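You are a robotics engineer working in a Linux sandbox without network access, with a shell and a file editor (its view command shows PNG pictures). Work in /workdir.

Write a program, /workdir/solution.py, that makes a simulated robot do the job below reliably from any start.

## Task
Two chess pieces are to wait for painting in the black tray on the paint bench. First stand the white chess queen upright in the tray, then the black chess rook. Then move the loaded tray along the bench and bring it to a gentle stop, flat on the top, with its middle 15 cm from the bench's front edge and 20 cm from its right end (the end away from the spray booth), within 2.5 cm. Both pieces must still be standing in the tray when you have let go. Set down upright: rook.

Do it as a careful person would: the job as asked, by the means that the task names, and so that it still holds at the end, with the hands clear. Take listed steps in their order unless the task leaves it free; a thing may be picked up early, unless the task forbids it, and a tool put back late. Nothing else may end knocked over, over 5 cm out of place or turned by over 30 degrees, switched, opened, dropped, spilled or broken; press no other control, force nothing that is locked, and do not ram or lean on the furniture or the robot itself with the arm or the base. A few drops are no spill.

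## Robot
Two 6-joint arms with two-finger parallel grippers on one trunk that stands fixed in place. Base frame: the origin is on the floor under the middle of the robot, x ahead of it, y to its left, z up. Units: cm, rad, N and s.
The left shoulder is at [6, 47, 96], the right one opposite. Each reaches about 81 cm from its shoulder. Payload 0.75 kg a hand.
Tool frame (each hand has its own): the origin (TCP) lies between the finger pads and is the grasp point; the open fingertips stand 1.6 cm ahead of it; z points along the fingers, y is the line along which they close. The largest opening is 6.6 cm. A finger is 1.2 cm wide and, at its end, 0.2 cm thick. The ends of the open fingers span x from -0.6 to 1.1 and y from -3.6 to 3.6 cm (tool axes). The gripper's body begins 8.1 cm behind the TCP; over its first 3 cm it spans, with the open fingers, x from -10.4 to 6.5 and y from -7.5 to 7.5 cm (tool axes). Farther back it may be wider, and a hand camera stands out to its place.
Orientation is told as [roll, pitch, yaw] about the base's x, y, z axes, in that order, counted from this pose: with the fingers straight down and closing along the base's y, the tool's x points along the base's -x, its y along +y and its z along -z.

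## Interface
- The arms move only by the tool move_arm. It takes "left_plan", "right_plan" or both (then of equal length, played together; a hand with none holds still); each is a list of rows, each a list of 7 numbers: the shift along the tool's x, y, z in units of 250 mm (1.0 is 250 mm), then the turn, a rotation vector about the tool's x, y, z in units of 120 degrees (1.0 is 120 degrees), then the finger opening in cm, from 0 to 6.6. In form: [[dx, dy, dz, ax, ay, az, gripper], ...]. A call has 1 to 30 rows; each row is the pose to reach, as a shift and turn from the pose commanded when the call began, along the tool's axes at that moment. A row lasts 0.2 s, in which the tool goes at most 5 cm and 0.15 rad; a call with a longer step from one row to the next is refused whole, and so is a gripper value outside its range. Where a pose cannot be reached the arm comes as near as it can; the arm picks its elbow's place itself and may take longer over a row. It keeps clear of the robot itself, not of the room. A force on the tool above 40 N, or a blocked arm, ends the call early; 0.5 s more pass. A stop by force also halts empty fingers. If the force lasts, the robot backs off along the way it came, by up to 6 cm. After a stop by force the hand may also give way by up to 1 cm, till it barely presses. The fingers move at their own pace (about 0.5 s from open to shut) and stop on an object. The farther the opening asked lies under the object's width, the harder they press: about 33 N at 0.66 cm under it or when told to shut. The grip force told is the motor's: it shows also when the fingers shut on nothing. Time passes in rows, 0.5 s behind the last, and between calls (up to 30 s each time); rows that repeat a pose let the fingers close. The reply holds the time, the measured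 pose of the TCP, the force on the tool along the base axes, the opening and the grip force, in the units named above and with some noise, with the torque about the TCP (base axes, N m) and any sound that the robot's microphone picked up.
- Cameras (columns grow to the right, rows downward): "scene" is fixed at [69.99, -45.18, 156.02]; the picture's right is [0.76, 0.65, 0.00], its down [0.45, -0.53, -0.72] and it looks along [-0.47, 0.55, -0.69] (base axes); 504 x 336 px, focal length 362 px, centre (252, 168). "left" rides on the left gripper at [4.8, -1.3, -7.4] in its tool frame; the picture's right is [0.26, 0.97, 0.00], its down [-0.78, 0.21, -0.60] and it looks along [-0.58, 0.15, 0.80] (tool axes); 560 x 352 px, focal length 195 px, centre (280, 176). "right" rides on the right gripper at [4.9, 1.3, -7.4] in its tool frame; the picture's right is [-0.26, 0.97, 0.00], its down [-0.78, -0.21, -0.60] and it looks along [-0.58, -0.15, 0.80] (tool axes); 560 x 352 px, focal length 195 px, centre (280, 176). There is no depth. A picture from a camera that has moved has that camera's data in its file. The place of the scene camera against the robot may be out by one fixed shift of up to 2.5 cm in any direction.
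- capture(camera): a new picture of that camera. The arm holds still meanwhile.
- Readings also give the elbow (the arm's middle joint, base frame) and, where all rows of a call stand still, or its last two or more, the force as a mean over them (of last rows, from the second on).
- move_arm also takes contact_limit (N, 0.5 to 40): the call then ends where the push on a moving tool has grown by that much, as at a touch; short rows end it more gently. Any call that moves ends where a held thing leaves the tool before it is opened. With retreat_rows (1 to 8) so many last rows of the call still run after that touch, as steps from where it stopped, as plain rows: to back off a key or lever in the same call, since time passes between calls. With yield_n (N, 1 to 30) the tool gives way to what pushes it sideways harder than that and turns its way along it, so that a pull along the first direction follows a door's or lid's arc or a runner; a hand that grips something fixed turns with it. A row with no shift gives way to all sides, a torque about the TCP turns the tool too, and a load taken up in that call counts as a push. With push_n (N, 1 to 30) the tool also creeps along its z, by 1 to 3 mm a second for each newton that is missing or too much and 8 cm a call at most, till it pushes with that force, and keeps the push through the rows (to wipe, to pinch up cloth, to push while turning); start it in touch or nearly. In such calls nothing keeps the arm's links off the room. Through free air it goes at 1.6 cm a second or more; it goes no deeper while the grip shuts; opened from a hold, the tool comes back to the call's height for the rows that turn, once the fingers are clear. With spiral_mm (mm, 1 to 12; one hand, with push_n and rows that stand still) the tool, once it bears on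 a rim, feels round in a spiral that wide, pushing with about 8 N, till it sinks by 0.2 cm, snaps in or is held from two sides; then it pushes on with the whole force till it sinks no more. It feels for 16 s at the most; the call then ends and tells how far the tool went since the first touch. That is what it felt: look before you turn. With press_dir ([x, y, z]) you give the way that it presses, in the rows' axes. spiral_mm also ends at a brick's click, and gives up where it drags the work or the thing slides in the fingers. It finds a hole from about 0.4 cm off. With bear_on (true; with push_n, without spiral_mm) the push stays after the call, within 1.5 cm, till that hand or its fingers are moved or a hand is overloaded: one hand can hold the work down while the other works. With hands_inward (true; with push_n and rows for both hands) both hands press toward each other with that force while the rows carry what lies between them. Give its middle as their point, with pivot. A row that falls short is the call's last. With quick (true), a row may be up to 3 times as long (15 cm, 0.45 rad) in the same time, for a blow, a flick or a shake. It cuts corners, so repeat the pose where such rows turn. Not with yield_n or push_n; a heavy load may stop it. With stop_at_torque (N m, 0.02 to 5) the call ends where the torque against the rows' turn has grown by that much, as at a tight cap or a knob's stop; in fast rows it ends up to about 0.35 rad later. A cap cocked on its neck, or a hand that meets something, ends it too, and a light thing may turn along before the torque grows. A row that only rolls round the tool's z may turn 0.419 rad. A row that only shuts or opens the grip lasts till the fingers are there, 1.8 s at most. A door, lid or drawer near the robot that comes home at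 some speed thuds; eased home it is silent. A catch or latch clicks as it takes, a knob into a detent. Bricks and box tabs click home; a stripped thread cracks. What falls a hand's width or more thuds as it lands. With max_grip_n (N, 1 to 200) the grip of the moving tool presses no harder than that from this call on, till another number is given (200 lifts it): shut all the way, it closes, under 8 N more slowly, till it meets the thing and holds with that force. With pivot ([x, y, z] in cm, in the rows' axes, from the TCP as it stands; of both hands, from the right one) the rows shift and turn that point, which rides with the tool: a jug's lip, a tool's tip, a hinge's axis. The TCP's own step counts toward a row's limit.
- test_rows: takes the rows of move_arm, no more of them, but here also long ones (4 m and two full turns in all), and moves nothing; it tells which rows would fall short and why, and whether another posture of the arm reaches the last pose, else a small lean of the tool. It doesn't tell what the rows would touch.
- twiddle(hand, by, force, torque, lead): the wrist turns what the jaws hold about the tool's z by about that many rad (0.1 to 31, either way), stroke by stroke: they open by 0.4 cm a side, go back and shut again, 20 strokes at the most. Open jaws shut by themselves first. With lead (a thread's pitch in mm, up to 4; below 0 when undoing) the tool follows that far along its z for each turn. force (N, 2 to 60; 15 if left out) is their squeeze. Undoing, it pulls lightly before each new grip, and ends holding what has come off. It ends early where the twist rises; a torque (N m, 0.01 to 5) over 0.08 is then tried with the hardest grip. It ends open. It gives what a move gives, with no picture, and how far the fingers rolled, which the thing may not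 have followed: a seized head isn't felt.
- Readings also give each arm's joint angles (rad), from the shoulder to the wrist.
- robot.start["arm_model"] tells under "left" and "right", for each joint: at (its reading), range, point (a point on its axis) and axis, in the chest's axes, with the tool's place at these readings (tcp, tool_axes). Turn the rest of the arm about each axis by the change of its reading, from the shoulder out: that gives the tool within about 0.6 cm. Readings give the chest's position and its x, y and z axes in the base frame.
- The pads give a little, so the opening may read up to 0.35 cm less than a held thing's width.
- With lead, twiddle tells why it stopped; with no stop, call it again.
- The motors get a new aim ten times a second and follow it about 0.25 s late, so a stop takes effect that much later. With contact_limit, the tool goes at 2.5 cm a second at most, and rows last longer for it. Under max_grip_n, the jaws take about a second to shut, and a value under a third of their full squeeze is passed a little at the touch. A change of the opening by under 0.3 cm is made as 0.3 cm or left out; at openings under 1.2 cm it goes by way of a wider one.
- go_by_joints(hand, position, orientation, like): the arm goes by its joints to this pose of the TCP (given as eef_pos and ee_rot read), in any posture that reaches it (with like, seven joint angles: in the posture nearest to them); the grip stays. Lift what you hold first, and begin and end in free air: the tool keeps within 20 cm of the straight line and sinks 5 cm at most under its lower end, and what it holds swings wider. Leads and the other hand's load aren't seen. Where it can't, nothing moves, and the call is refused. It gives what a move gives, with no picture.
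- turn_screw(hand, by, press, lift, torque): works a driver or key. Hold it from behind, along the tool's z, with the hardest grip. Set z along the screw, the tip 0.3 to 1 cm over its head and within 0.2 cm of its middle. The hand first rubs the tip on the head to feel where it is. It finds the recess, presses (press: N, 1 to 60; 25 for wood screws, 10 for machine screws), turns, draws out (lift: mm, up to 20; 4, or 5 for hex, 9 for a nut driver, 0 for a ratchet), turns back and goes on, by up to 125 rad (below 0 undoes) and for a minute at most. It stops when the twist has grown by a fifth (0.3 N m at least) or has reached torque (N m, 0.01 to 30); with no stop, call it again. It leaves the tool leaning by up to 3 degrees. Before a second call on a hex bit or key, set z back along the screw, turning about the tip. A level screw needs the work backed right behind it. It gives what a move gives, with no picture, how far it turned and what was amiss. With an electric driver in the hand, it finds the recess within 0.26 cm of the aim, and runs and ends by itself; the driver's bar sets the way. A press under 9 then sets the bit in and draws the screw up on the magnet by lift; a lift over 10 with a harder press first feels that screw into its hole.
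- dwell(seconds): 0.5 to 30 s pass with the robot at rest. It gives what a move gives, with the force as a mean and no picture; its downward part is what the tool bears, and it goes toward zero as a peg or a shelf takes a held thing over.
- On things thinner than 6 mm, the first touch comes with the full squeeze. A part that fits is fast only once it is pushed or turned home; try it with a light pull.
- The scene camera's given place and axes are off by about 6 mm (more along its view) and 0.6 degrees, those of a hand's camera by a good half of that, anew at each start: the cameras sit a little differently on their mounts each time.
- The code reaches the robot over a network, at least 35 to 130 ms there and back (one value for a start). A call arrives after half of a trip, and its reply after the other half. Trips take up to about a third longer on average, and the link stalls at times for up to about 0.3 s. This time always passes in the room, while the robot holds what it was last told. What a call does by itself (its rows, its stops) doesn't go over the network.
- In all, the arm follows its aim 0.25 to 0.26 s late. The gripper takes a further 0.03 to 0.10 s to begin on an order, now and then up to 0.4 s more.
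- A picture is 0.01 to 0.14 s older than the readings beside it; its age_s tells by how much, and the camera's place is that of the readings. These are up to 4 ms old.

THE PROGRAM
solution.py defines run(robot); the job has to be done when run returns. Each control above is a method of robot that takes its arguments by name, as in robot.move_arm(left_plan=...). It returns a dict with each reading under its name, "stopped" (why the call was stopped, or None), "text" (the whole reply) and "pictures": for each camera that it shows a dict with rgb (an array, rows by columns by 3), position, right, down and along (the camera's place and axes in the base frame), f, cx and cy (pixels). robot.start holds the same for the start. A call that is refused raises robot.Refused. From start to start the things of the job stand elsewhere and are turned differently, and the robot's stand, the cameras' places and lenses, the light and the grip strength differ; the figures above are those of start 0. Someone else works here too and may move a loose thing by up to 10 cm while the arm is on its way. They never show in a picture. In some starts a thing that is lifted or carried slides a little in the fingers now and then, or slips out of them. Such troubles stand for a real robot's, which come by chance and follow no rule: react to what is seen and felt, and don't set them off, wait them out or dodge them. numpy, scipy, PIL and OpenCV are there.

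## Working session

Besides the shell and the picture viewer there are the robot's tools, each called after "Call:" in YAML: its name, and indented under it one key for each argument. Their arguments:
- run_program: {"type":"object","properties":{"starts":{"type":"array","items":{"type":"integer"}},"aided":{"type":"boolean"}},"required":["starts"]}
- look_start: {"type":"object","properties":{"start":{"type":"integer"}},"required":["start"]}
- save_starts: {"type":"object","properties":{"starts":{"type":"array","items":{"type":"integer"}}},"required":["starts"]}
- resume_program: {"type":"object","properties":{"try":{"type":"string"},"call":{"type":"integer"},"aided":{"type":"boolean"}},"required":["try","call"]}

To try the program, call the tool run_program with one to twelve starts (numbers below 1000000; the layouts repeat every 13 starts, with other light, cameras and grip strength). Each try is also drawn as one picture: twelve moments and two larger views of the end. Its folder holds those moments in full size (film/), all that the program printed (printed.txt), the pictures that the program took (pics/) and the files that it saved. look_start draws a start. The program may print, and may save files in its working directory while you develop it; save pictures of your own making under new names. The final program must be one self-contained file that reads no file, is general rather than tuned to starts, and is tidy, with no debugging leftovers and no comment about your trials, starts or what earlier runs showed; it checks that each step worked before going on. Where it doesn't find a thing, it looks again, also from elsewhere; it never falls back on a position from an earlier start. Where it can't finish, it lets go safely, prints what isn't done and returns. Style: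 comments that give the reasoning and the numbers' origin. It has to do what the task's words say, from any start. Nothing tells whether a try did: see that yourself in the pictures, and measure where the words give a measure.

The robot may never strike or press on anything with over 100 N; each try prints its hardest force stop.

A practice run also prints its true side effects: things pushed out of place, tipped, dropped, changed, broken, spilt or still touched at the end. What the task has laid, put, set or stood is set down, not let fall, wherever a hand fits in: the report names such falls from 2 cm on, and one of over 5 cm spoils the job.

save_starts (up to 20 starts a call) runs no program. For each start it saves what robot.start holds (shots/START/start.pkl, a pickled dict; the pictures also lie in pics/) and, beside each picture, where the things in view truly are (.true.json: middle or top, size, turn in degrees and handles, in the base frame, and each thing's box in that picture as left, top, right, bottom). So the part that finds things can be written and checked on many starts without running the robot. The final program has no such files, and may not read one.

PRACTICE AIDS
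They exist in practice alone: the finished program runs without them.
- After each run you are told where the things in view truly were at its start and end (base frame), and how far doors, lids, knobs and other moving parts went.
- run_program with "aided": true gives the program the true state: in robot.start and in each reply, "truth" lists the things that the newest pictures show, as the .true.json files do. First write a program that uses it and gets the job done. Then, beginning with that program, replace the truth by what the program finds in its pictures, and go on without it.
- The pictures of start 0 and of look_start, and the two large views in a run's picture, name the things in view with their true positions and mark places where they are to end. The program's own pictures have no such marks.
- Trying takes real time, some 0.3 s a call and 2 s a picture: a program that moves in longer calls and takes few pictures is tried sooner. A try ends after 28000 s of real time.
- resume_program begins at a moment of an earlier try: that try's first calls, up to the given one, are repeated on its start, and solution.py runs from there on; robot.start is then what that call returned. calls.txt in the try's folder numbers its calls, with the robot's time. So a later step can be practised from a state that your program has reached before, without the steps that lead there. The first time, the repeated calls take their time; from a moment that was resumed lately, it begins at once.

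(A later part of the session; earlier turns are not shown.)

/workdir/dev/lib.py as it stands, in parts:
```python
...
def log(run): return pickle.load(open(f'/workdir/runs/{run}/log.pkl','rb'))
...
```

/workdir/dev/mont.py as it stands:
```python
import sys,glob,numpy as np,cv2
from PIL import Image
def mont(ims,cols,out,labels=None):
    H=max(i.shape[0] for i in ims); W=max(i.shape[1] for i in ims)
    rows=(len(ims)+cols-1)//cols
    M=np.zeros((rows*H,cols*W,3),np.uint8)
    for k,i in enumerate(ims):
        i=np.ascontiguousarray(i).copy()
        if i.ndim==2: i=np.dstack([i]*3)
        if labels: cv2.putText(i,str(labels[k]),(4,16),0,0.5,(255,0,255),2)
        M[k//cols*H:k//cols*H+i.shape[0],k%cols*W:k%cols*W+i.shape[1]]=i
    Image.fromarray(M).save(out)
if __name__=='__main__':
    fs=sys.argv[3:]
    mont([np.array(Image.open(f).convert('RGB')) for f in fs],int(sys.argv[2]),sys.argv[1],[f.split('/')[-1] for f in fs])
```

```bash
cd /workdir/dev; cat src/70_scene.py src/75_plan.py
```

```text
# ------------------------------------------------------------------------------- the scene

# A fit in the right place is marked 0.55 to 0.9, and one on bare wood under 0.3. The best of
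# all stains and shadows on the top may come to 0.45, so a search of it asks for more.
FOUND_MARK, GOOD_MARK, POOR_MARK = 0.5, 0.45, 0.3
# The task says 15 cm from the front edge and 20 from the right end. The lip that the cameras
# see juts 1 cm beyond the bench's nominal front, and 15.5 is near enough to 15 from either.
GOAL = np.array([15.5, 20.0, 0.0])
SLOT = 2.6    # the pieces stand this far from the tray's middle: 2.6 cm apart, 3.6 from the walls
LYING = 95 * DEG    # the tilt of a piece on its side, as its head is the thinner end


class Scene:
    """What is known of the bench and of the things on it."""

    def __init__(self, arms):
        # Things are sought as far out as a hand can grip; beyond, the white wall begins.
        self.in_reach = np.any([np.linalg.norm(GRID - arm.shoulder, axis=-1) < 80 for arm in arms], 0)
        self.map = GrainMap()
        self.tray = Tray()
        self.queen = Piece("queen", "white", QUEEN_PROFILE, 4.5)
        self.rook = Piece("rook", "dark", ROOK_PROFILE, 4.0)
        self.things = [self.tray, self.queen, self.rook]
        self.corner = self.clutter = None

    def chart(self, left, right):
        self.map, views = GrainMap(), left + right
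        self.map.build(left, right)
        self.map.on_top = self.inside_edges(GRID, find_corner(views)) > 0.75
        self.map.adjust(views, 3)
        self.corner = find_corner(views)

    def inside_edges(self, points, corner=None):
        """How far points are from the nearer of the front edge and the right end."""
        return (corner or self.corner).inverse()(points)[..., :2].min(-1)

    def inside_tray(self, point):
        """How far a point is inside the tray's walls; below 0 outside them."""
        if self.tray.pose is None:
            return -np.inf
        across, along = np.abs(self.tray.pose.inverse()(point)[:2])
        return min(TRAY_WIDTH / 2 - across, TRAY_LENGTH / 2 - along) - TRAY_WALL

    def floor_under(self, point):
        return np.array([point[0], point[1], TOP + TRAY_FLOOR * (self.inside_tray(point) > 0)])

    def let_rest(self, piece, pose):
        """Expect a piece that is let go in this pose to stand or lie right below."""
        rest = (0.0, 0.0) if piece.upright(pose) else (bearing(pose.axes[:, 2]), LYING)
        piece.pose = piece.resting(self.floor_under(piece.middle(pose)), *rest)

    def stands_in_tray(self, piece):
        """Upright, with about a cm between its foot and the walls."""
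        return piece.upright() and self.inside_tray(piece.pose.place) > 2.2

    def tray_miss(self):
        return (self.corner(GOAL) - self.tray.pose.place) * [1, 1, 0]

    def others(self, *but):
        return [thing for thing in self.things if thing not in but and thing.pose is not None]

    def room(self, *but):
        return Room([] if self.clutter is None else [self.clutter], self.others(*but))

    def slots(self, piece):
        """Places in the tray that leave the fingers room beside the other piece."""
        other = self.rook if piece is self.queen else self.queen
        shares = [(0, -1), (0, 1), (0.5, -1.4), (-0.5, -1.4), (0.5, 1.4), (-0.5, 1.4)]
        places = self.tray.pose([[SLOT * x, SLOT * y, TRAY_FLOOR] for x, y in shares])
        gaps = cKDTree(other.pose(solid_points(other))).query(places + UP)[0]
        return list(places[gaps > 3.0][:2])

    def free_places(self, piece, badness):
        """Some good places on the bare bench, 4 cm clear of all else and well off its edges."""
        places, best = GRID[::8, ::8].reshape(-1, 3), []
        places = places[self.inside_edges(places) > 9]
        gaps = self.room(piece).tree.query(places + UP, distance_upper_bound=9)[0]
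        for place in sorted(places[gaps > 5.3], key=badness):
            if len(best) < 5 and all(np.linalg.norm(place - other) > 5 for other in best):
                best.append(place)
        return best

    # Fitting

    def usable(self, thing, views):
        """The pixels of each view that can show a thing's outline."""
        hiding = self.others(thing) if thing.cue == "dark" else []
        return {view: view.uncovered(hiding, 5) * view.backdrop for view in views}

    def best_fit(self, thing, views, poses, spread):
        """The best fit from any of these poses: the pose, its mark, and how well it is seen."""
        if thing is self.rook and self.inside_tray(thing.middle(poses[0])) > 0:
            # From farther than 30 cm the rook's shading is lost in the grain of the picture.
            method, frees = thing.by_shading, {
                view: view.uncovered(self.others(thing, self.tray), 5)
                * self.tray.floor_pixels(view) for view in views
                if np.linalg.norm(view.camera().place - self.tray.pose.place) < 30}
        else:
            method, frees = thing.by_outline, self.usable(thing, views)
        rough = sorted((thing.fit(frees, method, pose, spread, (1.0,)) for pose in poses),
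                       key=lambda fit: -fit[1] * fit[2])
        return max((thing.fit(frees, method, pose, spread, (0.25, 0.08))
                    for pose, _, _ in rough[:3]), key=lambda fit: fit[1] * fit[2])

    def refit(self, thing, views, cm):
        round_ = thing is not self.tray and thing.upright()
        return self.best_fit(thing, views, [thing.pose], on_bench_spread(0 if round_ else 5, cm))

    def follow(self, thing, views, cm=0.6):
        """Measure a thing anew near its last place; returns whether it is there."""
        pose, mark, shown = self.refit(thing, views, cm)
        note(f"follow {thing.name} {(pose.place - thing.pose.place)[:2]} {mark:.2f} shown {shown:.2f}")
        if mark > GOOD_MARK:
            thing.pose = pose
        return mark > GOOD_MARK

    def has_moved(self, thing, view):
        """Whether this one view shows plainly that a thing is no longer at its place."""
        if np.linalg.norm(view.camera().place - thing.middle()) > 40:
            return False
        pose, mark, shown = self.refit(thing, [view], 0.4)
        note(f"glance {thing.name} {(pose.place - thing.pose.place)[:2]} {mark:.2f} shown {shown:.2f}")
        return shown > 0.5 and (mark < POOR_MARK or mark > GOOD_MARK and np.linalg.norm(
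            thing.middle(pose) - thing.middle()) > 1.5)

    def find_tray(self, views):
        places = blobs({view: view.free for view in views}, "dark", 2.0, 12.0,
                       self.map.on_top & self.in_reach, 2)
        poses = [Pose(place, turn(angle * DEG * UP)) for place in places for angle in (-60, 0, 60)]
        pose, mark, shown = self.best_fit(self.tray, views, poses, on_bench_spread(25, 2))
        return Pose(pose.place, turn(wrap(bearing(pose.axes[:, 0]), np.pi) * UP)), mark, shown

    def find_piece(self, piece, views, places):
        """The best fit near these places: standing, else lying, else propped on the tray's rim."""
        by_tray, fits = [place for place in places if self.inside_tray(place) > -3], []
        propped = on_bench_spread(20, 1.2) + [0, 12 * DEG, 0, 0, 0, 0.3]
        for spots, tilts, spread in ((places, [0.0], on_bench_spread(0, 1.2)),
                                     (places, [LYING], on_bench_spread(20, 1.2)),
                                     (by_tray, [60 * DEG, 125 * DEG], propped)):
            poses = [piece.resting(self.floor_under(spot), heading * DEG, tilt) for spot in spots
                     for tilt in tilts for heading in (range(0, 360, 45) if tilt else [0])]
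            if poses and not any(mark > 0.65 for _, mark, _ in fits):
                fits.append(self.best_fit(piece, views, poses, spread))
                note(f"  hypothesis {tilts[0] / DEG:.0f} {piece.middle(fits[-1][0])} {fits[-1][1]:.2f} shown {fits[-1][2]:.2f}")
        # One view alone cannot tell a standing piece from a lying one, or from a stain.
        return max(fits, key=lambda fit: fit[1] * min(fit[2], 2))

    def find(self, thing, views):
        """Search the whole top; returns whether the thing was found."""
        if thing is self.tray:
            pose, mark, shown = self.find_tray(views)
        else:
            places = blobs(self.usable(thing, views), thing.cue, 1.2, 3.0,
                           self.map.on_top & self.in_reach, 6)
            places = [p for p in places if thing is self.queen or self.inside_tray(p) < 0]
            pose, mark, shown = self.find_piece(thing, views, places or [self.corner(GOAL)])
            if mark < FOUND_MARK and thing is self.rook and self.tray.pose is not None:
                places = self.tray.pose([[x, y, 0] for x in (-1.8, 1.8) for y in (-4, 0, 4)])
                pose, mark, shown = self.find_piece(thing, views, places)
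        note(f"find {thing.name} {thing.middle(pose)} axis {pose.axes[:, 2]} {mark:.2f} shown {shown:.2f}")
        found = mark > FOUND_MARK and shown > 1.2
        if found:
            thing.pose = pose
        return found

    def missing(self, things, views):
        """Measure things anew, near their last places or else anywhere; returns those not seen."""
        return [thing for thing in things
                if not (thing.pose and self.follow(thing, views) or self.find(thing, views))]


# -------------------------------------------------------------------------------- planning

PAD = np.array([0.22, 0.0, 0.0])    # the middle of the pads, in tool axes
LOOK_BACK = 7.0       # the hand comes and goes along its fingers, from this far back
LOOK_HEIGHT = 12.0    # fingers this high are well over the tray and the pieces
PIECE_OPENING = 4.6   # 1.3 cm to spare on each side of a head, and slim enough between pieces
LYING_OPENING = 3.2   # a lying piece cannot be knocked over, and may be close to a wall
WALL_OPENING = 2.6    # 1 cm to spare on each side of the tray's wall
CARRY_HEIGHT = TRAY_HEIGHT + 1.6    # low, but over the rim even if the piece slides a little
LEAST_GAP = 0.6
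LEANS = np.array([5, 15, 25, 35, 45, 55, 62, 68]) * DEG
# To stand a lying piece up, the hand has to pitch by 95 degrees. From the outer two of these
# leans, its body keeps 2.5 cm over the bench both before and after.
LYING_LEANS = np.array([-33, -15, 5, 25, 47]) * DEG


def backed(hand, distance=LOOK_BACK):
    return hand.shifted(-distance * hand.axes[:, 2])


def lean_of(hand):
    return np.arctan2(-hand.axes[2, 0], -hand.axes[2, 2])


def opening_for(piece):
    return PIECE_OPENING if piece.upright() else LYING_OPENING


def cheapest(options):
    """Of pairs of cost and plan, the one that costs least."""
    return min(options, key=lambda option: option[0], default=(np.inf, None))


def cost_of(arm, room, hand, width, lift=CARRY_HEIGHT):
    """How awkward it is to work in this pose and to come and go; infinite if it can't be done."""
    poses = [hand, backed(hand, LOOK_BACK / 2), backed(hand), hand.shifted(lift * UP)]
    strain = max(arm.strain(pose) for pose in poses)
    if strain > MOST_STRAIN:
        return np.inf
    points = hand_points(width)
    gap = room.gaps(poses, points).min()
    if gap < LEAST_GAP or hand(points[points[:, 2] < -4])[:, 2].min() < TOP + 1:
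        return np.inf
    # At 25 degrees of lean the camera sees a piece from the side, and the body is still high.
    off = abs(lean_of(hand) / DEG - 25)
    return strain ** 2 + (3 - gap) ** 2 / 3 + (off / 40) ** 2 + min((off / 27) ** 6, 2)


def grips(piece, lean):
    """Poses of a hand with this lean that have the piece's head between the pads."""
    head, floor = piece.pose(piece.head * UP), piece.pose(piece.rings)[..., 2].min()
    along = bearing(piece.pose.axes[:, 2])
    for heading in np.arange(24) * 15 * DEG if piece.upright() else (along, along + np.pi):
        axes = hand_axes(heading, lean)
        hand = Pose(head - axes @ PAD, axes)
        # The tips stay 0.25 cm over the floor. A flat hand is for reaching far, and gains
        # 0.8 cm more by gripping with the tips.
        too_deep = (floor + 0.25 - hand([TIP_NEAR, TIP_FAR])[:, 2].min()) / np.cos(lean)
        yield backed(hand, max(too_deep, 0.8 * (lean > 60 * DEG)))


def plan_put(arm, room, piece, hold, places, tilt):
    """The cost, and the hand's pose for setting the held piece down at one of the places."""
    hands = [(0.3 * rank, piece.resting(place, spin * 15 * DEG, tilt) @ hold.inverse())
             for rank, place in enumerate(places) for spin in range(24)]
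    return cheapest((extra + cost_of(arm, room, hand, PIECE_OPENING), hand)
                    for extra, hand in hands)


def plan_move(arms, room, piece, places, tilt):
    """The cost, and the easiest arm and grip for bringing a piece to one of the places."""
    plans = []
    for arm, lean in itertools.product(arms, LEANS if piece.upright() else LYING_LEANS):
        cost, pick = cheapest((cost_of(arm, room, hand, opening_for(piece)), hand)
                              for hand in grips(piece, lean))
        if cost < np.inf:
            cost += plan_put(arm, room, piece, pick.inverse() @ piece.pose, places, tilt)[0]
            plans.append((cost, (arm, pick)))
    return cheapest(plans)


def plan_slide(arms, scene, way):
    """The cost, and the easiest arm and pinch on the middle of a wall to slide the tray so."""
    tray, plans = scene.tray.pose, []
    with_pieces, without = scene.room(scene.tray), scene.room(*scene.things)
    for arm, quarter, side, lean in itertools.product(arms, range(4), (-1, 1), LEANS[:5]):
        axes = hand_axes(quarter * np.pi / 2, lean)
        wall = side * axes[:, 1] * (np.array([TRAY_WIDTH, TRAY_LENGTH, 0]) - TRAY_WALL) / 2
        # The tips go 1.7 cm down the wall, which leaves 0.9 cm over the tray's floor.
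        tips = wall + (TRAY_HEIGHT - 1.7 + 0.5 * np.sin(lean)) * UP
        pinch = tray @ Pose(tips - axes @ (TIP_NEAR + TIP_FAR) / 2, axes)
        cost = (cost_of(arm, with_pieces, pinch, WALL_OPENING, 0)
                + cost_of(arm, without, pinch.shifted(way), WALL_OPENING, 0))
        # Off the line of the tray's middle, the drag would twist the wall in the pads.
        lever = abs(np.cross(tray.axes @ wall, way)[2]) / np.linalg.norm(way)
        plans.append((cost + lever / 8, (arm, pinch)))
    return cheapest(plans)


def plan_lookouts(arms, point):
    """An arm, and poses from which its camera sees a place steeply from three sides."""
    plans, spot = [], np.r_[point[:2], TOP]
    for arm in arms:
        sides = []
        for heading in bearing(spot - arm.shoulder) + np.array([-50, 0, 50]) * DEG:
            poses = [backed(Pose(spot, hand_axes(heading, lean)), LOOK_HEIGHT / np.cos(lean))
                     for lean in LEANS[1:6]]
            sides.append(cheapest((arm.strain(pose) ** 2 + 2 * lean_of(pose), pose)
                                  for pose in poses if arm.strain(pose) < 0.8))
        cost = sum(min(cost, 5) for cost, _ in sides) + np.linalg.norm(arm.pose().place - spot) / 40
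        plans.append((cost, (arm, [pose for _, pose in sides if pose])))
    return cheapest(plans)[1]


def plan_path(arm, room, end, points, lifts, allowed=lambda place: True):
    """Waypoints to a pose: the straight way, or a higher one, or one round a corner."""
    start, plans = arm.pose(), []
    aside = np.cross(UP, level(bearing(end.place - start.place)))
    middle = start.toward(end, 0.5)
    # In a wide turn, the shorter way round may lead through the wrist's stop.
    wide = np.linalg.norm(start.change_to(end)[:3]) > 100 * DEG
    if wide:
        heading = bearing(middle.place - arm.shoulder) + (arm.twist(start) + arm.twist(end)) / 2
        middle.axes = hand_axes(heading, (lean_of(start) + lean_of(end)) / 2)
    for lift, swerve in itertools.product(lifts, (0, -4, 4, -8, 8, -13, 13)):
        way = [start, start.shifted(lift * UP), middle.shifted(lift * UP + swerve * aside),
               end.shifted(lift * UP), end]
        poses = [a.toward(b, share) for a, b in zip(way, way[1:])
                 for share in np.arange(0, 1, 1 / np.linalg.norm(b.place - a.place).clip(1))]
        if swerve == lift == 0 or (allowed(way[2]) and max(map(arm.strain, poses[1:])) < np.inf):
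            # Each cm of the way counts by how much nearer than 2.5 cm it comes to anything.
            near = np.sum((2.5 - room.gaps(poses, points)).clip(0) ** 4) / 10
            plans.append((near + 0.7 * lift + 0.1 * abs(swerve),
                          list(itertools.compress(way[1:], [lift, swerve or wide, lift, True]))))
    return cheapest(plans)[1]
```

```bash
cd /workdir/dev; cat src/80_job.py; cat rec.py
```

```text
# --------------------------------------------------------------------------------- the job

# Where the left hand takes its first pictures (x, y, height over the top, heading in degrees);
# the right hand mirrors them. They overlap, and the last two look out over the bench's edges.
SURVEY = [(24, 28, 21, -35), (27, 12, 20, -35), (41, 14, 17, -35), (45, 20, 17, -80)]
PARK = (22, 36, 20, -35)
# Further places to look at for a missing thing, from the top's front right corner.
ELSEWHERE = [(12, 20, 0), (12, 45, 0), (28, 12, 0), (28, 35, 0)]
GRIP_FORCE = 20.0    # N; firm enough to drag the tray, far from harming solid plastic
# What the opening reads on a piece's head (1.8 to 2 cm thick) and on the tray's wall (0.5).
ON_HEAD, ON_WALL = (1.1, 2.4), (0.15, 1.1)
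NEAR_ENOUGH = 0.8    # of the task's 2.5 cm, the rest is kept for errors in measuring
MOST_STEPS, MOST_TROUBLES = 16, 6    # the job takes 3 to 5 steps when nothing goes wrong
SETBACKS = (Trouble, ValueError, cv2.error)    # a fit on a useless picture can fail in its sums


class Job:
    def __init__(self, robot):
        self.robot, self.link = robot, Link(robot)
        self.arms = [Arm(self.link, name) for name in ("left", "right")]
        self.scene = Scene(self.arms)
        self.sure = False    # whether the scene has been seen since the last trouble
        self.alarms = []     # places at which a thing was missed

    # Looking

    @staticmethod
    def station(arm, x, y, height, heading):
        return Pose([x, arm.side * y, TOP + height], hand_axes(arm.side * heading * DEG, 10 * DEG))

    def picture(self, arm):
        return View(self.robot.capture(camera=arm.name)["pictures"][arm.name], arm)

    def look(self, arm):
        """A picture, which also tells where the hand truly is."""
        view = self.picture(arm).classify()
        if self.scene.map.locate(view):
            if view.agree < 25 or np.linalg.norm((view.error - arm.error)[3:]) > 0.5: note(f"look {arm.name} agree {view.agree} d {(view.error - arm.error)[:3] / DEG} {(view.error - arm.error)[3:]}")
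            arm.error = view.error
        else: note("look not located")
        view.backdrop = self.scene.map.backdrop(view)
        return view

    def look_from(self, arm, poses):
        views = []
        for pose in poses:
            self.travel(arm, pose)
            if arm.opening < WIDE_OPEN:
                arm.set_jaws(WIDE_OPEN)
            views.append(self.look(arm))
        return views

    def inspect(self, point):
        return self.look_from(*plan_lookouts(self.arms, point))

    def first_views(self, farther):
        """Pictures from the stations, moved so much farther out; the map is made of them."""
        for arm in self.arms:
            arm.error = np.zeros(6)
            hand = arm.pose()
            arm.set_jaws(WIDE_OPEN)
            arm.go(Pose([PARK[0], hand.place[1], TOP + PARK[2]], hand.axes), 12)
            arm.go(self.station(arm, *PARK), 12)
        views = []
        for arm in self.arms:
            own = []
            for x, *rest in SURVEY:
                arm.go(self.station(arm, x + farther, *rest), 12)
                own.append(self.picture(arm))
            arm.go(self.station(arm, *PARK), 12)
            calibrate_mount(arm, own)
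            views += [view.classify() for view in own]
        self.scene.chart(views[:len(SURVEY)], views[len(SURVEY):])
        for view in views[::-1]:
            view.arm.error, view.backdrop = view.error, self.scene.map.backdrop(view)
        note(f"corner {self.scene.corner.place} {bearing(self.scene.corner.axes[:, 0]) / DEG:.1f}")
        return views

    def survey(self, attempt):
        """Find all things, and whatever else stands on the bench, from the stations."""
        if self.scene.clutter is None:    # till all was found once, the map may be at fault
            self.scene = Scene(self.arms)
        scene = self.scene
        if scene.corner is None:
            views = self.first_views(3 * (attempt % 3))
        else:
            views = [view for arm in self.arms for view in self.look_from(
                arm, [self.station(arm, *station) for station in SURVEY])]
        # In the tray, the black rook shows only from near by.
        close = scene.rook.pose and scene.inside_tray(scene.rook.middle()) > 0
        self.take_stock(scene.things, views + (self.inspect(scene.rook.middle()) if close else []))
        scene.clutter = clutter(views, scene.map.on_top, scene.things)

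    def take_stock(self, things, views):
        """Measure things anew in these views; while one is missing, add views from elsewhere."""
        scene = self.scene
        missing = scene.missing(things, views)
        likely = [thing.middle() for thing in dict.fromkeys([*missing, scene.tray]) if thing.pose]
        for place in [*likely, *scene.corner(ELSEWHERE)]:
            if missing:
                views = views + self.inspect(place)
                missing = scene.missing(missing, views)
        if missing:
            raise Trouble(f"the {missing[0].name} is not to be seen")

    def alarm(self, thing):
        """Give up the step, unless a survey since the same alarm has found the thing in place."""
        if all(np.linalg.norm(thing.middle() - place) > 1 for place in self.alarms):
            self.alarms.append(thing.middle())
            raise Trouble(f"the {thing.name} is not where it was")

    def check(self, arm, but=None):
        """A look in which no thing may have moved; someone else works here too."""
        view = self.look(arm)
        for thing in self.scene.others(but):
            if self.scene.has_moved(thing, view):
                self.alarm(thing)
        return view

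    def aim_at(self, piece, arm, cm):
        """Measure a piece right before the hand, where the camera sees it best."""
        view = self.check(arm, but=piece)
        if piece is self.scene.rook and self.scene.inside_tray(piece.middle()) > 0:
            return    # one view of it is less sure there than the several before
        if not self.scene.follow(piece, [view], cm):
            self.alarm(piece)

    # Moving

    def travel(self, arm, target):
        """Take the empty hand to a pose, with the other one out of the way."""
        other = self.arms[arm is self.arms[0]]
        for mover, end in ((other, self.station(other, *PARK)), (arm, target)):
            if mover is arm or np.linalg.norm(other.pose().place - end.place) > 5:
                for pose in plan_path(mover, self.scene.room(), end, hand_points(mover.opening),
                                      (0, 2, 4, 7)):
                    mover.go(pose, 12)

    def grip(self, arm, widths, what):
        arm.set_jaws(0, max_grip_n=GRIP_FORCE)
        note(f"grip {arm.width()}")
        if not widths[0] < arm.width() < widths[1]:
            raise Trouble(f"the jaws shut to {arm.width():.1f} cm on {what}")

    def release(self, arm):
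        """Open the jaws no wider than there is room for, and draw the hand back and up."""
        arm.set_jaws(arm.opening or (WALL_OPENING if arm.width() < ON_WALL[1] else PIECE_OPENING))
        if arm.pose().place[2] < TOP + LOOK_HEIGHT - 4:
            arm.go(backed(arm.pose()), 6)
            self.look(arm)
        rise = TOP + LOOK_HEIGHT - 2 - arm.pose().place[2]
        if rise > 0.5:
            arm.go(arm.pose().shifted(rise * UP), 8)

    def pick_up(self, piece, arm, pick):
        """Grip a piece; returns its pose in the hand."""
        hold = pick.inverse() @ piece.pose
        self.travel(arm, backed(pick))
        arm.set_jaws(opening_for(piece))
        self.aim_at(piece, arm, 0.6)
        arm.go(piece.pose @ hold.inverse(), 6, 0.25)
        self.aim_at(piece, arm, 0.3)
        miss = arm.pose().place - (piece.pose @ hold.inverse()).place
        note(f"at pick {miss} F {self.link.readings[arm.name + '_force']}")
        if np.linalg.norm(miss) > 1.0:
            raise Trouble(f"the hand has missed the {piece.name}")
        hold = arm.pose().inverse() @ piece.pose
        hold.place[1] -= hold(piece.head * UP)[1]    # the jaws draw it to their middle
        self.grip(arm, ON_HEAD, f"the {piece.name}")
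        return hold

    def carry(self, piece, arm, hold, put):
        """Take the held piece to above the place where the hand has this pose."""
        scene = self.scene

        def lifted(hand):
            return hand.shifted((TOP + CARRY_HEIGHT - (hand @ hold)(piece.rings)[..., 2].min()) * UP)

        arm.go(lifted(arm.pose()), 5, 0.4)
        points = np.vstack([hand_points(arm.width()), hold(solid_points(piece))])
        for pose in plan_path(arm, scene.room(piece), lifted(put), points, (0, 2.5),
                              lambda hand: scene.inside_edges(hand.place) > 5):
            self.still_held(piece, arm)
            arm.go(pose, 7)
        self.still_held(piece, arm)

    def still_held(self, piece, arm):
        if arm.width() < ON_HEAD[0]:
            raise Trouble(f"the {piece.name} has slipped out of the fingers")

    def set_down(self, piece, arm, hold, put):
        arm.go(put.shifted(0.7 * UP), 4)
        arm.touch_down()
        note(f"down at {arm.pose().place - put.place}")
        self.scene.let_rest(piece, arm.pose() @ hold)
        self.release(arm)

    def move_piece(self, piece, arm, pick, places, tilt=0.0):
        scene = self.scene
        note(f"plan {piece.name} {arm.name} lean {lean_of(pick) / DEG:.0f} head {bearing(pick.axes[:, 1]) / DEG - 90:.0f} strain {arm.strain(pick):.2f} tilt {tilt:.1f}")
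        planned = pick.inverse() @ piece.pose
        put = plan_put(arm, scene.room(piece), piece, planned, places, tilt)[1]
        hold = self.pick_up(piece, arm, pick)
        pick, put = arm.pose(), put @ planned @ hold.inverse()
        note(f"put lean {lean_of(put) / DEG:.0f} head {bearing(put.axes[:, 1]) / DEG - 90:.0f} strain {arm.strain(put):.2f} at {(put @ hold).place}")
        try:
            self.carry(piece, arm, hold, put)
            piece.pose = arm.pose() @ hold
            self.check(arm, but=piece)
        except Trouble:
            scene.let_rest(piece, arm.pose() @ hold)
            if arm.width() > ON_HEAD[0]:    # where it came from, there is room for it
                self.carry(piece, arm, hold, pick)
                self.set_down(piece, arm, hold, pick)
            raise
        self.set_down(piece, arm, hold, put)
        near = [thing for thing in scene.things if scene.inside_tray(piece.middle()) > 0
                and scene.inside_tray(thing.middle()) > 0] or [piece]
        self.take_stock(near, self.inspect(piece.middle()))

    def bring(self, piece):
        """One move of the piece toward standing in the tray.

        It goes by way of the bare bench if it is lying, or if that makes both moves much easier.
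        """
        scene, room = self.scene, self.scene.room(piece)
        spare = scene.free_places(piece, lambda place: max(
            np.linalg.norm(place - arm.shoulder) for arm in self.arms))
        if not piece.upright():
            ways = [(0.0, spare, 0.0), (20.0, spare, LYING)]
        elif spare and np.linalg.norm(spare[0] - piece.pose.place) > 6:
            ways = [(0.0, scene.slots(piece), 0.0), (2.0, spare, 0.0)]
        else:
            ways = [(0.0, scene.slots(piece), 0.0)]
        least, best = np.inf, None
        for extra, places, tilt in ways:
            if extra < least:
                cost, plan = plan_move(self.arms, room, piece, places, tilt)
                note(f"way {extra} cost {cost:.2f}")
                if cost + extra < least:
                    least, best = cost + extra, (*plan, places, tilt)
        if best is None:
            raise Trouble(f"no hand can get at the {piece.name}")
        self.move_piece(piece, *best)

    def slide_tray(self):
        """Pinch a wall and slide the tray: on the top it stays level and cannot be dropped."""
        scene, tray = self.scene, self.scene.tray
        for share in (1, 0.75, 0.5, 0.25):    # a part of the way, if no one arm reaches it all
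            way = scene.tray_miss() * share
            cost, (arm, pinch) = plan_slide(self.arms, scene, way)
            if cost < np.inf:
                break
        else:
            raise Trouble("no hand can get at the tray")
        note(f"slide {arm.name} way {way} cost {cost:.2f} lean {lean_of(pinch) / DEG:.0f} head {bearing(pinch.axes[:, 1]) / DEG - 90:.0f} at {pinch.place - tray.pose.place}")
        self.travel(arm, backed(pinch))
        arm.set_jaws(WALL_OPENING)
        self.check(arm)
        arm.go(pinch, 5, 0.25)
        self.grip(arm, ON_WALL, "the tray's wall")
        note(f"at pinch {arm.pose().place - pinch.place}")
        # Along the wall it is held where the hand has got to; across, the jaws centre it.
        off = (pinch.inverse() @ arm.pose()).place * [1, 0, 1]
        pinch = Pose(pinch(off), arm.pose().axes)
        points = np.vstack([hand_points(arm.width()), (pinch.inverse() @ tray.pose)(
            solid_points(tray))])
        try:
            for pose in plan_path(arm, scene.room(*scene.things), pinch.shifted(way), points, (0,),
                                  lambda hand: scene.inside_edges(hand(points)).min() > 0):
                arm.go(pose, 6)
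            note(f"slid {arm.pose().place - pinch.shifted(way).place} F {self.link.readings[arm.name + '_force']} w {arm.width()}")
            arm.touch_down()
        finally:
            for thing in scene.things:
                thing.pose = thing.pose.shifted((arm.pose().place - pinch.place) * [1, 1, 0])
        self.release(arm)
        self.take_stock(scene.things, self.inspect(tray.middle()))

    # The whole

    def to_do(self):
        """The steps that are still open, in the task's order, each in words and as a call."""
        scene = self.scene
        steps = [(f"stand the {piece.name} in the tray", partial(self.bring, piece))
                 for piece in (scene.queen, scene.rook)
                 if not (piece.pose and scene.stands_in_tray(piece))]
        if not scene.tray.pose or np.linalg.norm(scene.tray_miss()) > NEAR_ENOUGH:
            steps.append(("move the tray to its place", self.slide_tray))
        return steps

    def free_hands(self):
        """Lower what is still held until it rests, let go, and take the hands clear."""
        for arm in self.arms:
            if arm.opening == 0 and arm.width() > ON_WALL[0]:
                arm.touch_down()
            if arm.opening == 0 or arm.pose().place[2] < TOP + LOOK_HEIGHT - 2:
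                self.release(arm)

    def work(self):
        """Step by step, each checked by a look; after any trouble, look at everything anew."""
        troubles = 0
        for _ in range(MOST_STEPS):
            try:
                if not self.sure:
                    self.free_hands()
                    self.survey(troubles)
                    self.sure = True
                steps = self.to_do()
                if not steps:
                    return
                steps[0][1]()
            except SETBACKS as trouble:
                note(f"trouble {trouble!r}")
                print(f"Setback: {trouble}.")
                troubles, self.sure = troubles + 1, False
                if troubles == MOST_TROUBLES:
                    return

    def finish(self):
        """Take the hands clear, and tell how far the job has got."""
        try:
            self.free_hands()
            for arm in self.arms:
                self.travel(arm, self.station(arm, *PARK))
        except SETBACKS as trouble:
            print(f"The hands could not be parked: {trouble}.")
        steps = self.to_do()
        for words, _ in steps:
            print(f"Not done: {words}.")
        if not steps:
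            print("Done." if self.sure else "Not done: the last check of the tray and the pieces.")


def run(robot):
    job = Job(robot)
    job.work()
    job.finish()


# ---- dev only: record every reply
import pickle as _pickle
np.set_printoptions(linewidth=200,suppress=True,precision=2)
_rec=None
def note(text):
    t=f'[{len(_rec.log)-1}] {text}'; open('notes.txt','a').write(t+'\n')
    if text.startswith('TROUBLE'): print(t[:150])
class _Rec:
    def __init__(s,robot): s._r=robot; s.start=robot.start; s.Refused=robot.Refused; s.log=[('start',{},robot.start)]
    def __getattr__(s,n):
        f=getattr(s._r,n)
        def g(**k):
            r=f(**k); s.log.append((n,k,r)); return r
        return g
_run=run
def run(robot):
    global _rec
    _rec=r=_Rec(robot)
    try: _run(r)
    finally: _pickle.dump(r.log,open('log.pkl','wb'))
```

```bash
cd /workdir/dev; cat lib.py; cat sh.py; cat ev2.py; ls; head -150 ../runs/019_start47/notes.txt
```

```text
import glob,pickle,sys,types,time,json
sys.path.insert(0,'/workdir/dev')
for _f in sorted(glob.glob('/workdir/dev/src/*.py')): exec(compile(open(_f).read(),_f,'exec'))
from mont import mont
np.set_printoptions(linewidth=200,suppress=True,precision=2)
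def log(run): return pickle.load(open(f'/workdir/runs/{run}/log.pkl','rb'))
class Fake:
    class Refused(Exception): pass
    def __init__(s,L): s.start=L[0][2]
def replay(run):
    """yield (link, arms, list of (index, view)) of a logged run"""
    L=log(run); link=Link(Fake(L)); arms={n:Arm(link,n) for n in ('left','right')}; V=[]
    for i,(n,k,r) in enumerate(L):
        if 'left_width' in r: link.readings=r
        for c,p in (r.get('pictures') or {}).items():
            if c in arms:
                v=View(p,arms[c]); v.index=i; v.raw=p['rgb']; v.truth={t['name']:t for t in r.get('truth',[])}; V.append(v)
    return L,link,arms,V
def u8(a): return (np.clip(a,0,1)*255).astype('u1')
note=print
def restore(run,upto=10**9):
    """survey + locate every later view; cached"""
    import os
    L,link,arms,V=replay(run); V=[v for v in V if 0<v.index<=upto]; S=V[:2*len(SURVEY)]
    for a in arms.values(): calibrate_mount(a,[v for v in S if v.arm is a])
    for v in V: v.classify()
    sc=Scene(list(arms.values())); f=f'/tmp/rest_{run}_{upto}.pkl'
    if os.path.exists(f):
        E,sc.corner=pickle.load(open(f,'rb')); sc.corner=Pose(*sc.corner); sc.map.on_top=sc.inside_edges(GRID)>0.75
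        for v,e in zip(V,E): v.error=e
        for v in S: sc.map.add(v)
    else:
        sc.chart(S[:4],S[4:]); last={v.arm:v.error for v in S[::-1]}
        for v in V[len(S):]:
            v.error=last[v.arm]; sc.map.locate(v); last[v.arm]=v.error
        pickle.dump(([v.error for v in V],(sc.corner.place,sc.corner.axes)),open(f,'wb'))
    for v in V: v.backdrop=sc.map.backdrop(v)
    return L,sc,{v.index:v for v in V},S
def draw(v,th,pose,o=None,col=(255,0,255),z=1):
    o=cv2.resize(v.raw,None,fx=z,fy=z,interpolation=cv2.INTER_CUBIC) if o is None else o
    p,n=outline(v.camera().place,pose(th.rings))
    for q in v.project(p):
        if np.abs(q).max()<2000: cv2.circle(o,tuple(np.rint((q+.5)*z-.5).astype(int)),0 if z==1 else 1,col,-1)
    return o
import sys,glob,numpy as np
from PIL import Image
from mont import mont
run=sys.argv[1]; lo=int(sys.argv[2]); hi=int(sys.argv[3])
fs=[f for f in sorted(glob.glob(f'/workdir/runs/{run}/pics/*.png')) if lo<=int(f.split('/')[-1].split('_')[0])<=hi]
mont([np.array(Image.open(f).convert('RGB')) for f in fs],3,'/workdir/dev/m1.png',[f.split('/')[-1] for f in fs])
import sys,glob,pickle,numpy as np
from scipy.spatial.transform import Rotation as R
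np.set_printoptions(precision=1,suppress=True)
for d in sorted(glob.glob(f'/workdir/runs/{sys.argv[1]}*')):
    L=pickle.load(open(d+'/log.pkl','rb')); last={}; ev=[]; held={}
    for i,(n,k,r) in enumerate(L):
        if r.get('stopped'): ev.append(f'[{i}] STOP {r["stopped"][:90]}')
        if r.get('sound'): ev.append(f'[{i}] SOUND {r["sound"]}')
        if 'left_width' in r: rd=r
        T={t['name']:t for t in r.get('truth',[])}
        for nm in ('printed queen','printed rook','resin vat','printed mount','sponge'):
            if nm not in T: continue
            c=np.array(T[nm]['centre']); tilt=T[nm].get('tilt',0)
            grip=[a for a in('left','right') if rd[a+'_width']<2.6]
            if nm in last:
                dd=np.linalg.norm(c-last[nm][0])
                if dd>0.6 and not grip and not last[nm][2]:
                    near=min((np.linalg.norm(np.array(rd[a+'_eef_pos'])-last[nm][0]),a) for a in('left','right'))
                    ev.append(f'[{i}] {nm[-5:]} {last[nm][0]}->{c} hand {near[0]:.0f} t{rd["t"]}')
                if abs(tilt-last[nm][1])>3: ev.append(f'[{i}] {nm[-5:]} tilt {tilt}')
            last[nm]=(c,tilt,grip)
            if grip and 'vat' not in nm:
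                a=grip[0]; p=np.array(rd[a+'_eef_pos'])
                if np.linalg.norm(p-c)<4:
                    h=R.from_euler('xyz',rd[a+'_ee_rot']).inv().apply(c-p)
                    if nm in held and np.linalg.norm(h-held[nm])>0.45: ev.append(f'[{i}] {nm[-5:]} slid {h-held[nm]}')
                    held[nm]=h
            elif not grip: held.pop(nm,None)
    print(d.split('/')[-1],len(L),'; '.join(ev))
a2.py
a3.py
a4.py
a5.py
a6.py
a7.py
a8.py
b1.py
b2.py
b3.py
b4.py
b5.py
b6.py
ba0.py
ba1.py
ba2.py
ba3.py
ba4.py
base.py
c1.py
c10.py
c11.py
c12.py
c13.py
c14.py
c15.py
c16.py
c17.py
c18.py
c19.py
c2.py
c20.py
c3.py
c4.py
c5.py
c6.py
c7.py
c8.py
c9.py
e1.py
e2.py
e3.py
ev.py
ev2.py
fault.py
lib.py
m1.png
m2.png
mont.py
ortho.py
rec.py
reg.py
sh.py
sheet.py
sheet_a.png
sheet_b.png
src
src_v1
src_v2
t_reach.py
t_slide.py
tl.py
tr.py
[24] corner [ 34.35 -25.89  90.  ] 1.4
[24] find tray [55.38 13.66 91.5 ] axis [0. 0. 1.] 0.88 shown 6.23
[24]   hypothesis 0 [37.12 -3.32 92.9 ] 0.69 shown 3.57
[24] find queen [37.12 -3.32 92.9 ] axis [0. 0. 1.] 0.69 shown 3.57
[24]   hypothesis 0 [35.84  1.44 92.3 ] 0.84 shown 3.48
[24] find rook [35.84  1.44 92.3 ] axis [0. 0. 1.] 0.84 shown 3.48
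[24] way 0.0 cost 0.23
[24] plan queen left lean 35 head -75 strain 0.22 tilt 0.0
[27] look left agree 76 d [ 0.44  0.37 -0.93] [-0.13 -0.44 -0.32]
[27] glance tray [-1.42  0.26] 0.28 shown 0.14
[27] glance rook [-0.07 -0.05] 0.80 shown 0.48
[27] follow queen [-0.02 -0.34] 0.68 shown 1.00
[29] glance tray [0. 0.] 0.00 shown 0.00
[29] glance rook [ 0.04 -0.07] 0.74 shown 0.45
[29] follow queen [0.03 0.27] 0.64 shown 0.98
[29] at pick [ 0.   -0.11 -0.03] F [-11.1, 15.8, -0.8]
[30] grip 1.62
[30] put lean 35 head -46 strain 0.12 at [55.36 11.06 90.4 ]
[34] glance tray [-0.21  0.04] 0.79 shown 0.39
[34] glance rook [0. 0.] 0.00 shown 0.00
[36] touch [ 0.2  -0.14 -0.56] F [4.57, -2.24, 8.37] w 1.62
[37] touch [ 0.04 -0.04  0.01] F [4.64, -2.35, 8.46] w 1.62
[37] down at [ 0.32 -0.04  0.12]
[47] follow tray [-0.11 -0.02] 0.68 shown 2.38
[47] follow queen [-0.34  0.16] 0.90 shown 3.00
[47] way 0.0 cost 0.24
[47] plan rook left lean 25 head -60 strain 0.04 tilt 0.0
[50] glance tray [0.09 0.16] 0.72 shown 0.44
[50] glance queen [-0.08 -0.01] 0.94 shown 0.92
[50] follow rook [-0.02  0.  ] 0.81 shown 1.00
[54] glance tray [-0.38  0.26] 0.88 shown 0.23
[54] glance queen [ 0.02 -0.09] 0.36 shown 0.34
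[54] follow rook [-0.06  0.03] 0.79 shown 1.00
[54] at pick [-0.13 -0.06  0.11] F [8.8, -14.1, -2.0]
[55] grip 1.76
[55] put lean 25 head -60 strain 0.34 at [55.25 16.25 90.4 ]
[58] glance tray [-0.08 -0.13] 0.64 shown 0.50
[58] glance queen [-0.   -0.18] 0.69 shown 0.54
[60] touch [ 0.14 -0.09 -0.83] F [4.28, -2.15, 8.65] w 1.76
[61] touch [ 0.02 -0.01  0.  ] F [2.85, -1.35, 8.7] w 1.76
[61] down at [ 0.35 -0.08 -0.11]
[71] follow tray [ 0.15 -0.06] 0.66 shown 2.52
[71] follow queen [ 0.03 -0.02] 0.88 shown 2.78
[71] follow rook [ 0.05 -0.01] 0.74 shown 2.41
[71] slide left way [ -6.06 -19.11   0.  ] cost 1.54 lean 35 head 1 at [-0.82  7.65  3.02]
[74] glance tray [ 0.32 -0.02] 0.79 shown 0.52
[74] glance queen [-0.07  0.  ] 0.88 shown 0.92
[74] glance rook [0.06 0.  ] 0.63 shown 0.61
[76] grip 0.61
[76] at pinch [ 0.19 -0.07 -0.04]
[77] slid [-0.09  0.28 -0.51] F [-13.3, 22.8, -0.8] w 0.61
[78] touch [ 0.2  -0.31 -0.23] F [-0.35, 1.83, 7.11] w 0.61
[79] touch [0. 0. 0.] F [3.67, -3.63, 8.51] w 0.61
[90] follow tray [0.37 0.16] 0.56 shown 2.50
[90] follow queen [ 0.51 -0.01] 0.61 shown 3.00
[90] follow rook [-1.17  1.41] 0.35 shown 1.60
[90]   hypothesis 0 [57.99 13.04 92.3 ] 0.18 shown 1.89
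[90]   hypothesis 95 [ 67.35 -19.66  91.12] 0.15 shown 1.87
[90]   hypothesis 60 [44.87 -3.04 91.61] 0.13 shown 0.83
[90]   hypothesis 0 [48.49 -1.65 92.7 ] 0.35 shown 1.62
[90]   hypothesis 95 [48.25 -3.41 91.52] 0.18 shown 2.16
[90]   hypothesis 60 [48.28 -2.2  92.65] 0.30 shown 2.05
[90] find rook [48.28 -2.2  92.65] axis [-0.8  -0.02  0.6 ] 0.30 shown 2.05
[97] follow rook [-0.73  1.79] 0.35 shown 3.07
[97]   hypothesis 0 [58.02 13.21 92.3 ] 0.17 shown 4.39
[97]   hypothesis 95 [56.22 12.11 91.12] 0.14 shown 4.63
[97]   hypothesis 60 [43.01 -1.38 91.75] 0.08 shown 2.73
[97]   hypothesis 0 [48.98 -1.22 92.7 ] 0.35 shown 3.07
[97]   hypothesis 95 [50.74 -8.09 91.52] 0.35 shown 1.99
[97]   hypothesis 60 [47.63 -2.22 93.25] 0.31 shown 4.01
[97] find rook [48.98 -1.22 92.7 ] axis [0. 0. 1.] 0.35 shown 3.07
[104] follow rook [-0.71  1.78] 0.35 shown 4.60
[104]   hypothesis 0 [58.   13.22 92.3 ] 0.17 shown 6.14
[104]   hypothesis 95 [56.27 12.07 91.12] 0.13 shown 6.78
[104]   hypothesis 60 [42.91 -0.39 92.21] 0.07 shown 4.20
[104]   hypothesis 0 [49.01 -1.24 92.7 ] 0.35 shown 4.60
[104]   hypothesis 95 [50.76 -7.81 91.52] 0.33 shown 3.08
[104]   hypothesis 60 [47.8  -2.25 93.19] 0.26 shown 6.01
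[104] find rook [49.01 -1.24 92.7 ] axis [0. 0. 1.] 0.35 shown 4.60
[111] follow rook [-0.62  1.75] 0.32 shown 6.47
[111]   hypothesis 0 [57.98 13.27 92.3 ] 0.17 shown 8.03
[111]   hypothesis 95 [56.7  11.44 91.12] 0.13 shown 8.53
[111]   hypothesis 60 [43.03 -1.19 91.76] 0.08 shown 5.61
[111]   hypothesis 0 [50.36 -2.25 92.7 ] 0.39 shown 5.95
[111]   hypothesis 95 [47.87 -3.32 91.52] 0.18 shown 8.64
[111]   hypothesis 60 [49.58 -2.12 92.14] 0.20 shown 9.11
[111] find rook [50.36 -2.25 92.7 ] axis [0. 0. 1.] 0.39 shown 5.95
[119] follow rook [-0.62  1.75] 0.32 shown 6.47
[119]   hypothesis 0 [58.02 13.33 92.3 ] 0.16 shown 9.02
[119]   hypothesis 95 [56.43 13.34 91.12] 0.15 shown 9.31
[119]   hypothesis 60 [42.7 -1.1 92.2] 0.06 shown 6.90
[119]   hypothesis 0 [50.36 -2.25 92.7 ] 0.39 shown 5.95
[119]   hypothesis 95 [47.87 -3.32 91.52] 0.18 shown 8.64
[119]   hypothesis 60 [49.58 -2.12 92.14] 0.20 shown 9.11
[119] find rook [50.36 -2.25 92.7 ] axis [0. 0. 1.] 0.39 shown 5.95
[126] look right agree 90 d [ 1.58 -1.62 -1.88] [ 0.05 -0.19 -0.5 ]
[126] follow rook [-0.55  1.72] 0.31 shown 6.50
[126]   hypothesis 0 [57.98 13.32 92.3 ] 0.17 shown 9.84
[126]   hypothesis 95 [ 68.04 -21.41  91.12] 0.16 shown 9.06
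[126]   hypothesis 60 [42.7  -1.26 92.34] 0.06 shown 7.05
[126]   hypothesis 0 [50.35 -2.25 92.7 ] 0.39 shown 6.01
[126]   hypothesis 95 [50.62 -8.   91.52] 0.35 shown 4.40
[126]   hypothesis 60 [48.34 -2.18 92.85] 0.24 shown 8.77
[126] find rook [50.35 -2.25 92.7 ] axis [0. 0. 1.] 0.39 shown 6.01
[129] follow rook [0.64 0.77] 0.42 shown 6.55
[129]   hypothesis 0 [ 69.33 -20.91  92.3 ] 0.20 shown 7.50
[129]   hypothesis 95 [ 67.8  -21.39  91.12] 0.20 shown 8.25
[129]   hypothesis 60 [56.84  9.79 92.15] 0.10 shown 12.03
[129]   hypothesis 0 [50.37 -2.25 92.7 ] 0.43 shown 6.55
[129]   hypothesis 95 [50.67 -8.   91.52] 0.38 shown 4.80
[129]   hypothesis 60 [47.85 -2.33 93.28] 0.22 shown 8.95
[129] find rook [50.37 -2.25 92.7 ] axis [0. 0. 1.] 0.43 shown 6.55
[129] trouble Trouble('the rook is not to be seen')
[152] follow tray [ 0.02 -0.04] 0.77 shown 8.22
[152] follow queen [ 0.01 -0.03] 0.78 shown 9.36
[152] follow rook [0.59 0.8 ] 0.41 shown 2.23
[152]   hypothesis 0 [80.3  39.36 92.3 ] 0.35 shown 2.09
[152]   hypothesis 95 [80.73 40.   91.12] 0.44 shown 2.91
[152]   hypothesis 60 [63.75 -6.22 92.51] 0.11 shown 9.23
[152]   hypothesis 0 [50.31 -2.22 92.7 ] 0.42 shown 2.23
[152]   hypothesis 95 [50.32 -1.1  91.52] 0.17 shown 2.81
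[152]   hypothesis 60 [48.71 -1.44 93.01] 0.30 shown 2.17
[152] find rook [50.31 -2.22 92.7 ] axis [0. 0. 1.] 0.42 shown 2.23
[159] follow rook [0.59 0.8 ] 0.40 shown 3.69
[159]   hypothesis 0 [ 69.2  -20.86  92.3 ] 0.18 shown 5.86
[159]   hypothesis 95 [80.81 40.22 91.12] 0.41 shown 3.71
[159]   hypothesis 60 [ 62.06 -12.71  91.98] 0.06 shown 11.69
[159]   hypothesis 0 [50.31 -2.22 92.7 ] 0.40 shown 3.69
[159]   hypothesis 95 [47.83 -3.21 91.52] 0.17 shown 4.88
[159]   hypothesis 60 [50.18 -2.   92.35] 0.20 shown 4.99
[159] find rook [50.31 -2.22 92.7 ] axis [0. 0. 1.] 0.40 shown 3.69
[166] follow rook [-0.47  1.79] 0.38 shown 5.04
[166]   hypothesis 0 [ 69.21 -20.86  92.3 ] 0.19 shown 7.25
[166]   hypothesis 95 [80.3  39.68 91.12] 0.39 shown 4.48
[166]   hypothesis 60 [ 61.19 -12.15  91.99] 0.06 shown 13.65
[166]   hypothesis 0 [50.32 -2.23 92.7 ] 0.40 shown 5.05
[166]   hypothesis 95 [47.85 -3.27 91.52] 0.16 shown 6.99
[166]   hypothesis 60 [47.81 -2.22 93.25] 0.23 shown 6.59
[166] find rook [50.32 -2.23 92.7 ] axis [0. 0. 1.] 0.40 shown 5.05
[173] follow rook [0.61 0.76] 0.41 shown 6.87
[173]   hypothesis 0 [57.94 13.3  92.3 ] 0.16 shown 13.61
[173]   hypothesis 95 [56.69 13.63 91.12] 0.14 shown 13.94
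[173]   hypothesis 60 [55.45  4.13 92.  ] 0.05 shown 8.08
[173]   hypothesis 0 [50.33 -2.26 92.7 ] 0.41 shown 6.87
[173]   hypothesis 95 [47.85 -3.3  91.52] 0.17 shown 9.38
[173]   hypothesis 60 [48.65 -0.89 92.98] 0.33 shown 6.98
[173] find rook [50.33 -2.26 92.7 ] axis [0. 0. 1.] 0.41 shown 6.87
[180] follow rook [0.61 0.76] 0.41 shown 6.87
[180]   hypothesis 0 [57.96 13.4  92.3 ] 0.16 shown 14.50
[180]   hypothesis 95 [56.65 13.51 91.12] 0.14 shown 14.98
```

```bash
cd /workdir/dev; python sh.py 019_start47 62 104; python -c "
from lib import *
L=log('019_start47')
for i in (71,86,88,90):
    print(i,L[i][0],[(t['name'],t['centre'],t.get('turn'),t.get('tilt')) for t in L[i][2].get('truth',[]) if t['name'] in ('printed rook','printed queen','resin vat')])
"
```

```text
71 capture [('printed queen', [55.5, 11.5, 93.3], None, 0), ('printed rook', [55.9, 16.4, 92.7], None, 0), ('resin vat', [55.4, 13.9, 91.5], None, 0)]
86 capture [('printed queen', [50.0, -7.7, 93.3], None, 0), ('printed rook', [50.5, -1.9, 92.7], None, 0), ('resin vat', [49.8, -5.1, 91.5], None, 0)]
88 capture [('printed queen', [50.0, -7.7, 93.3], None, 0), ('printed rook', [50.5, -1.9, 92.7], None, 0), ('resin vat', [49.8, -5.1, 91.5], None, 0)]
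90 capture [('printed queen', [50.0, -7.7, 93.3], None, 0), ('printed rook', [50.5, -1.9, 92.7], None, 0), ('resin vat', [49.8, -5.1, 91.5], None, 0)]
```

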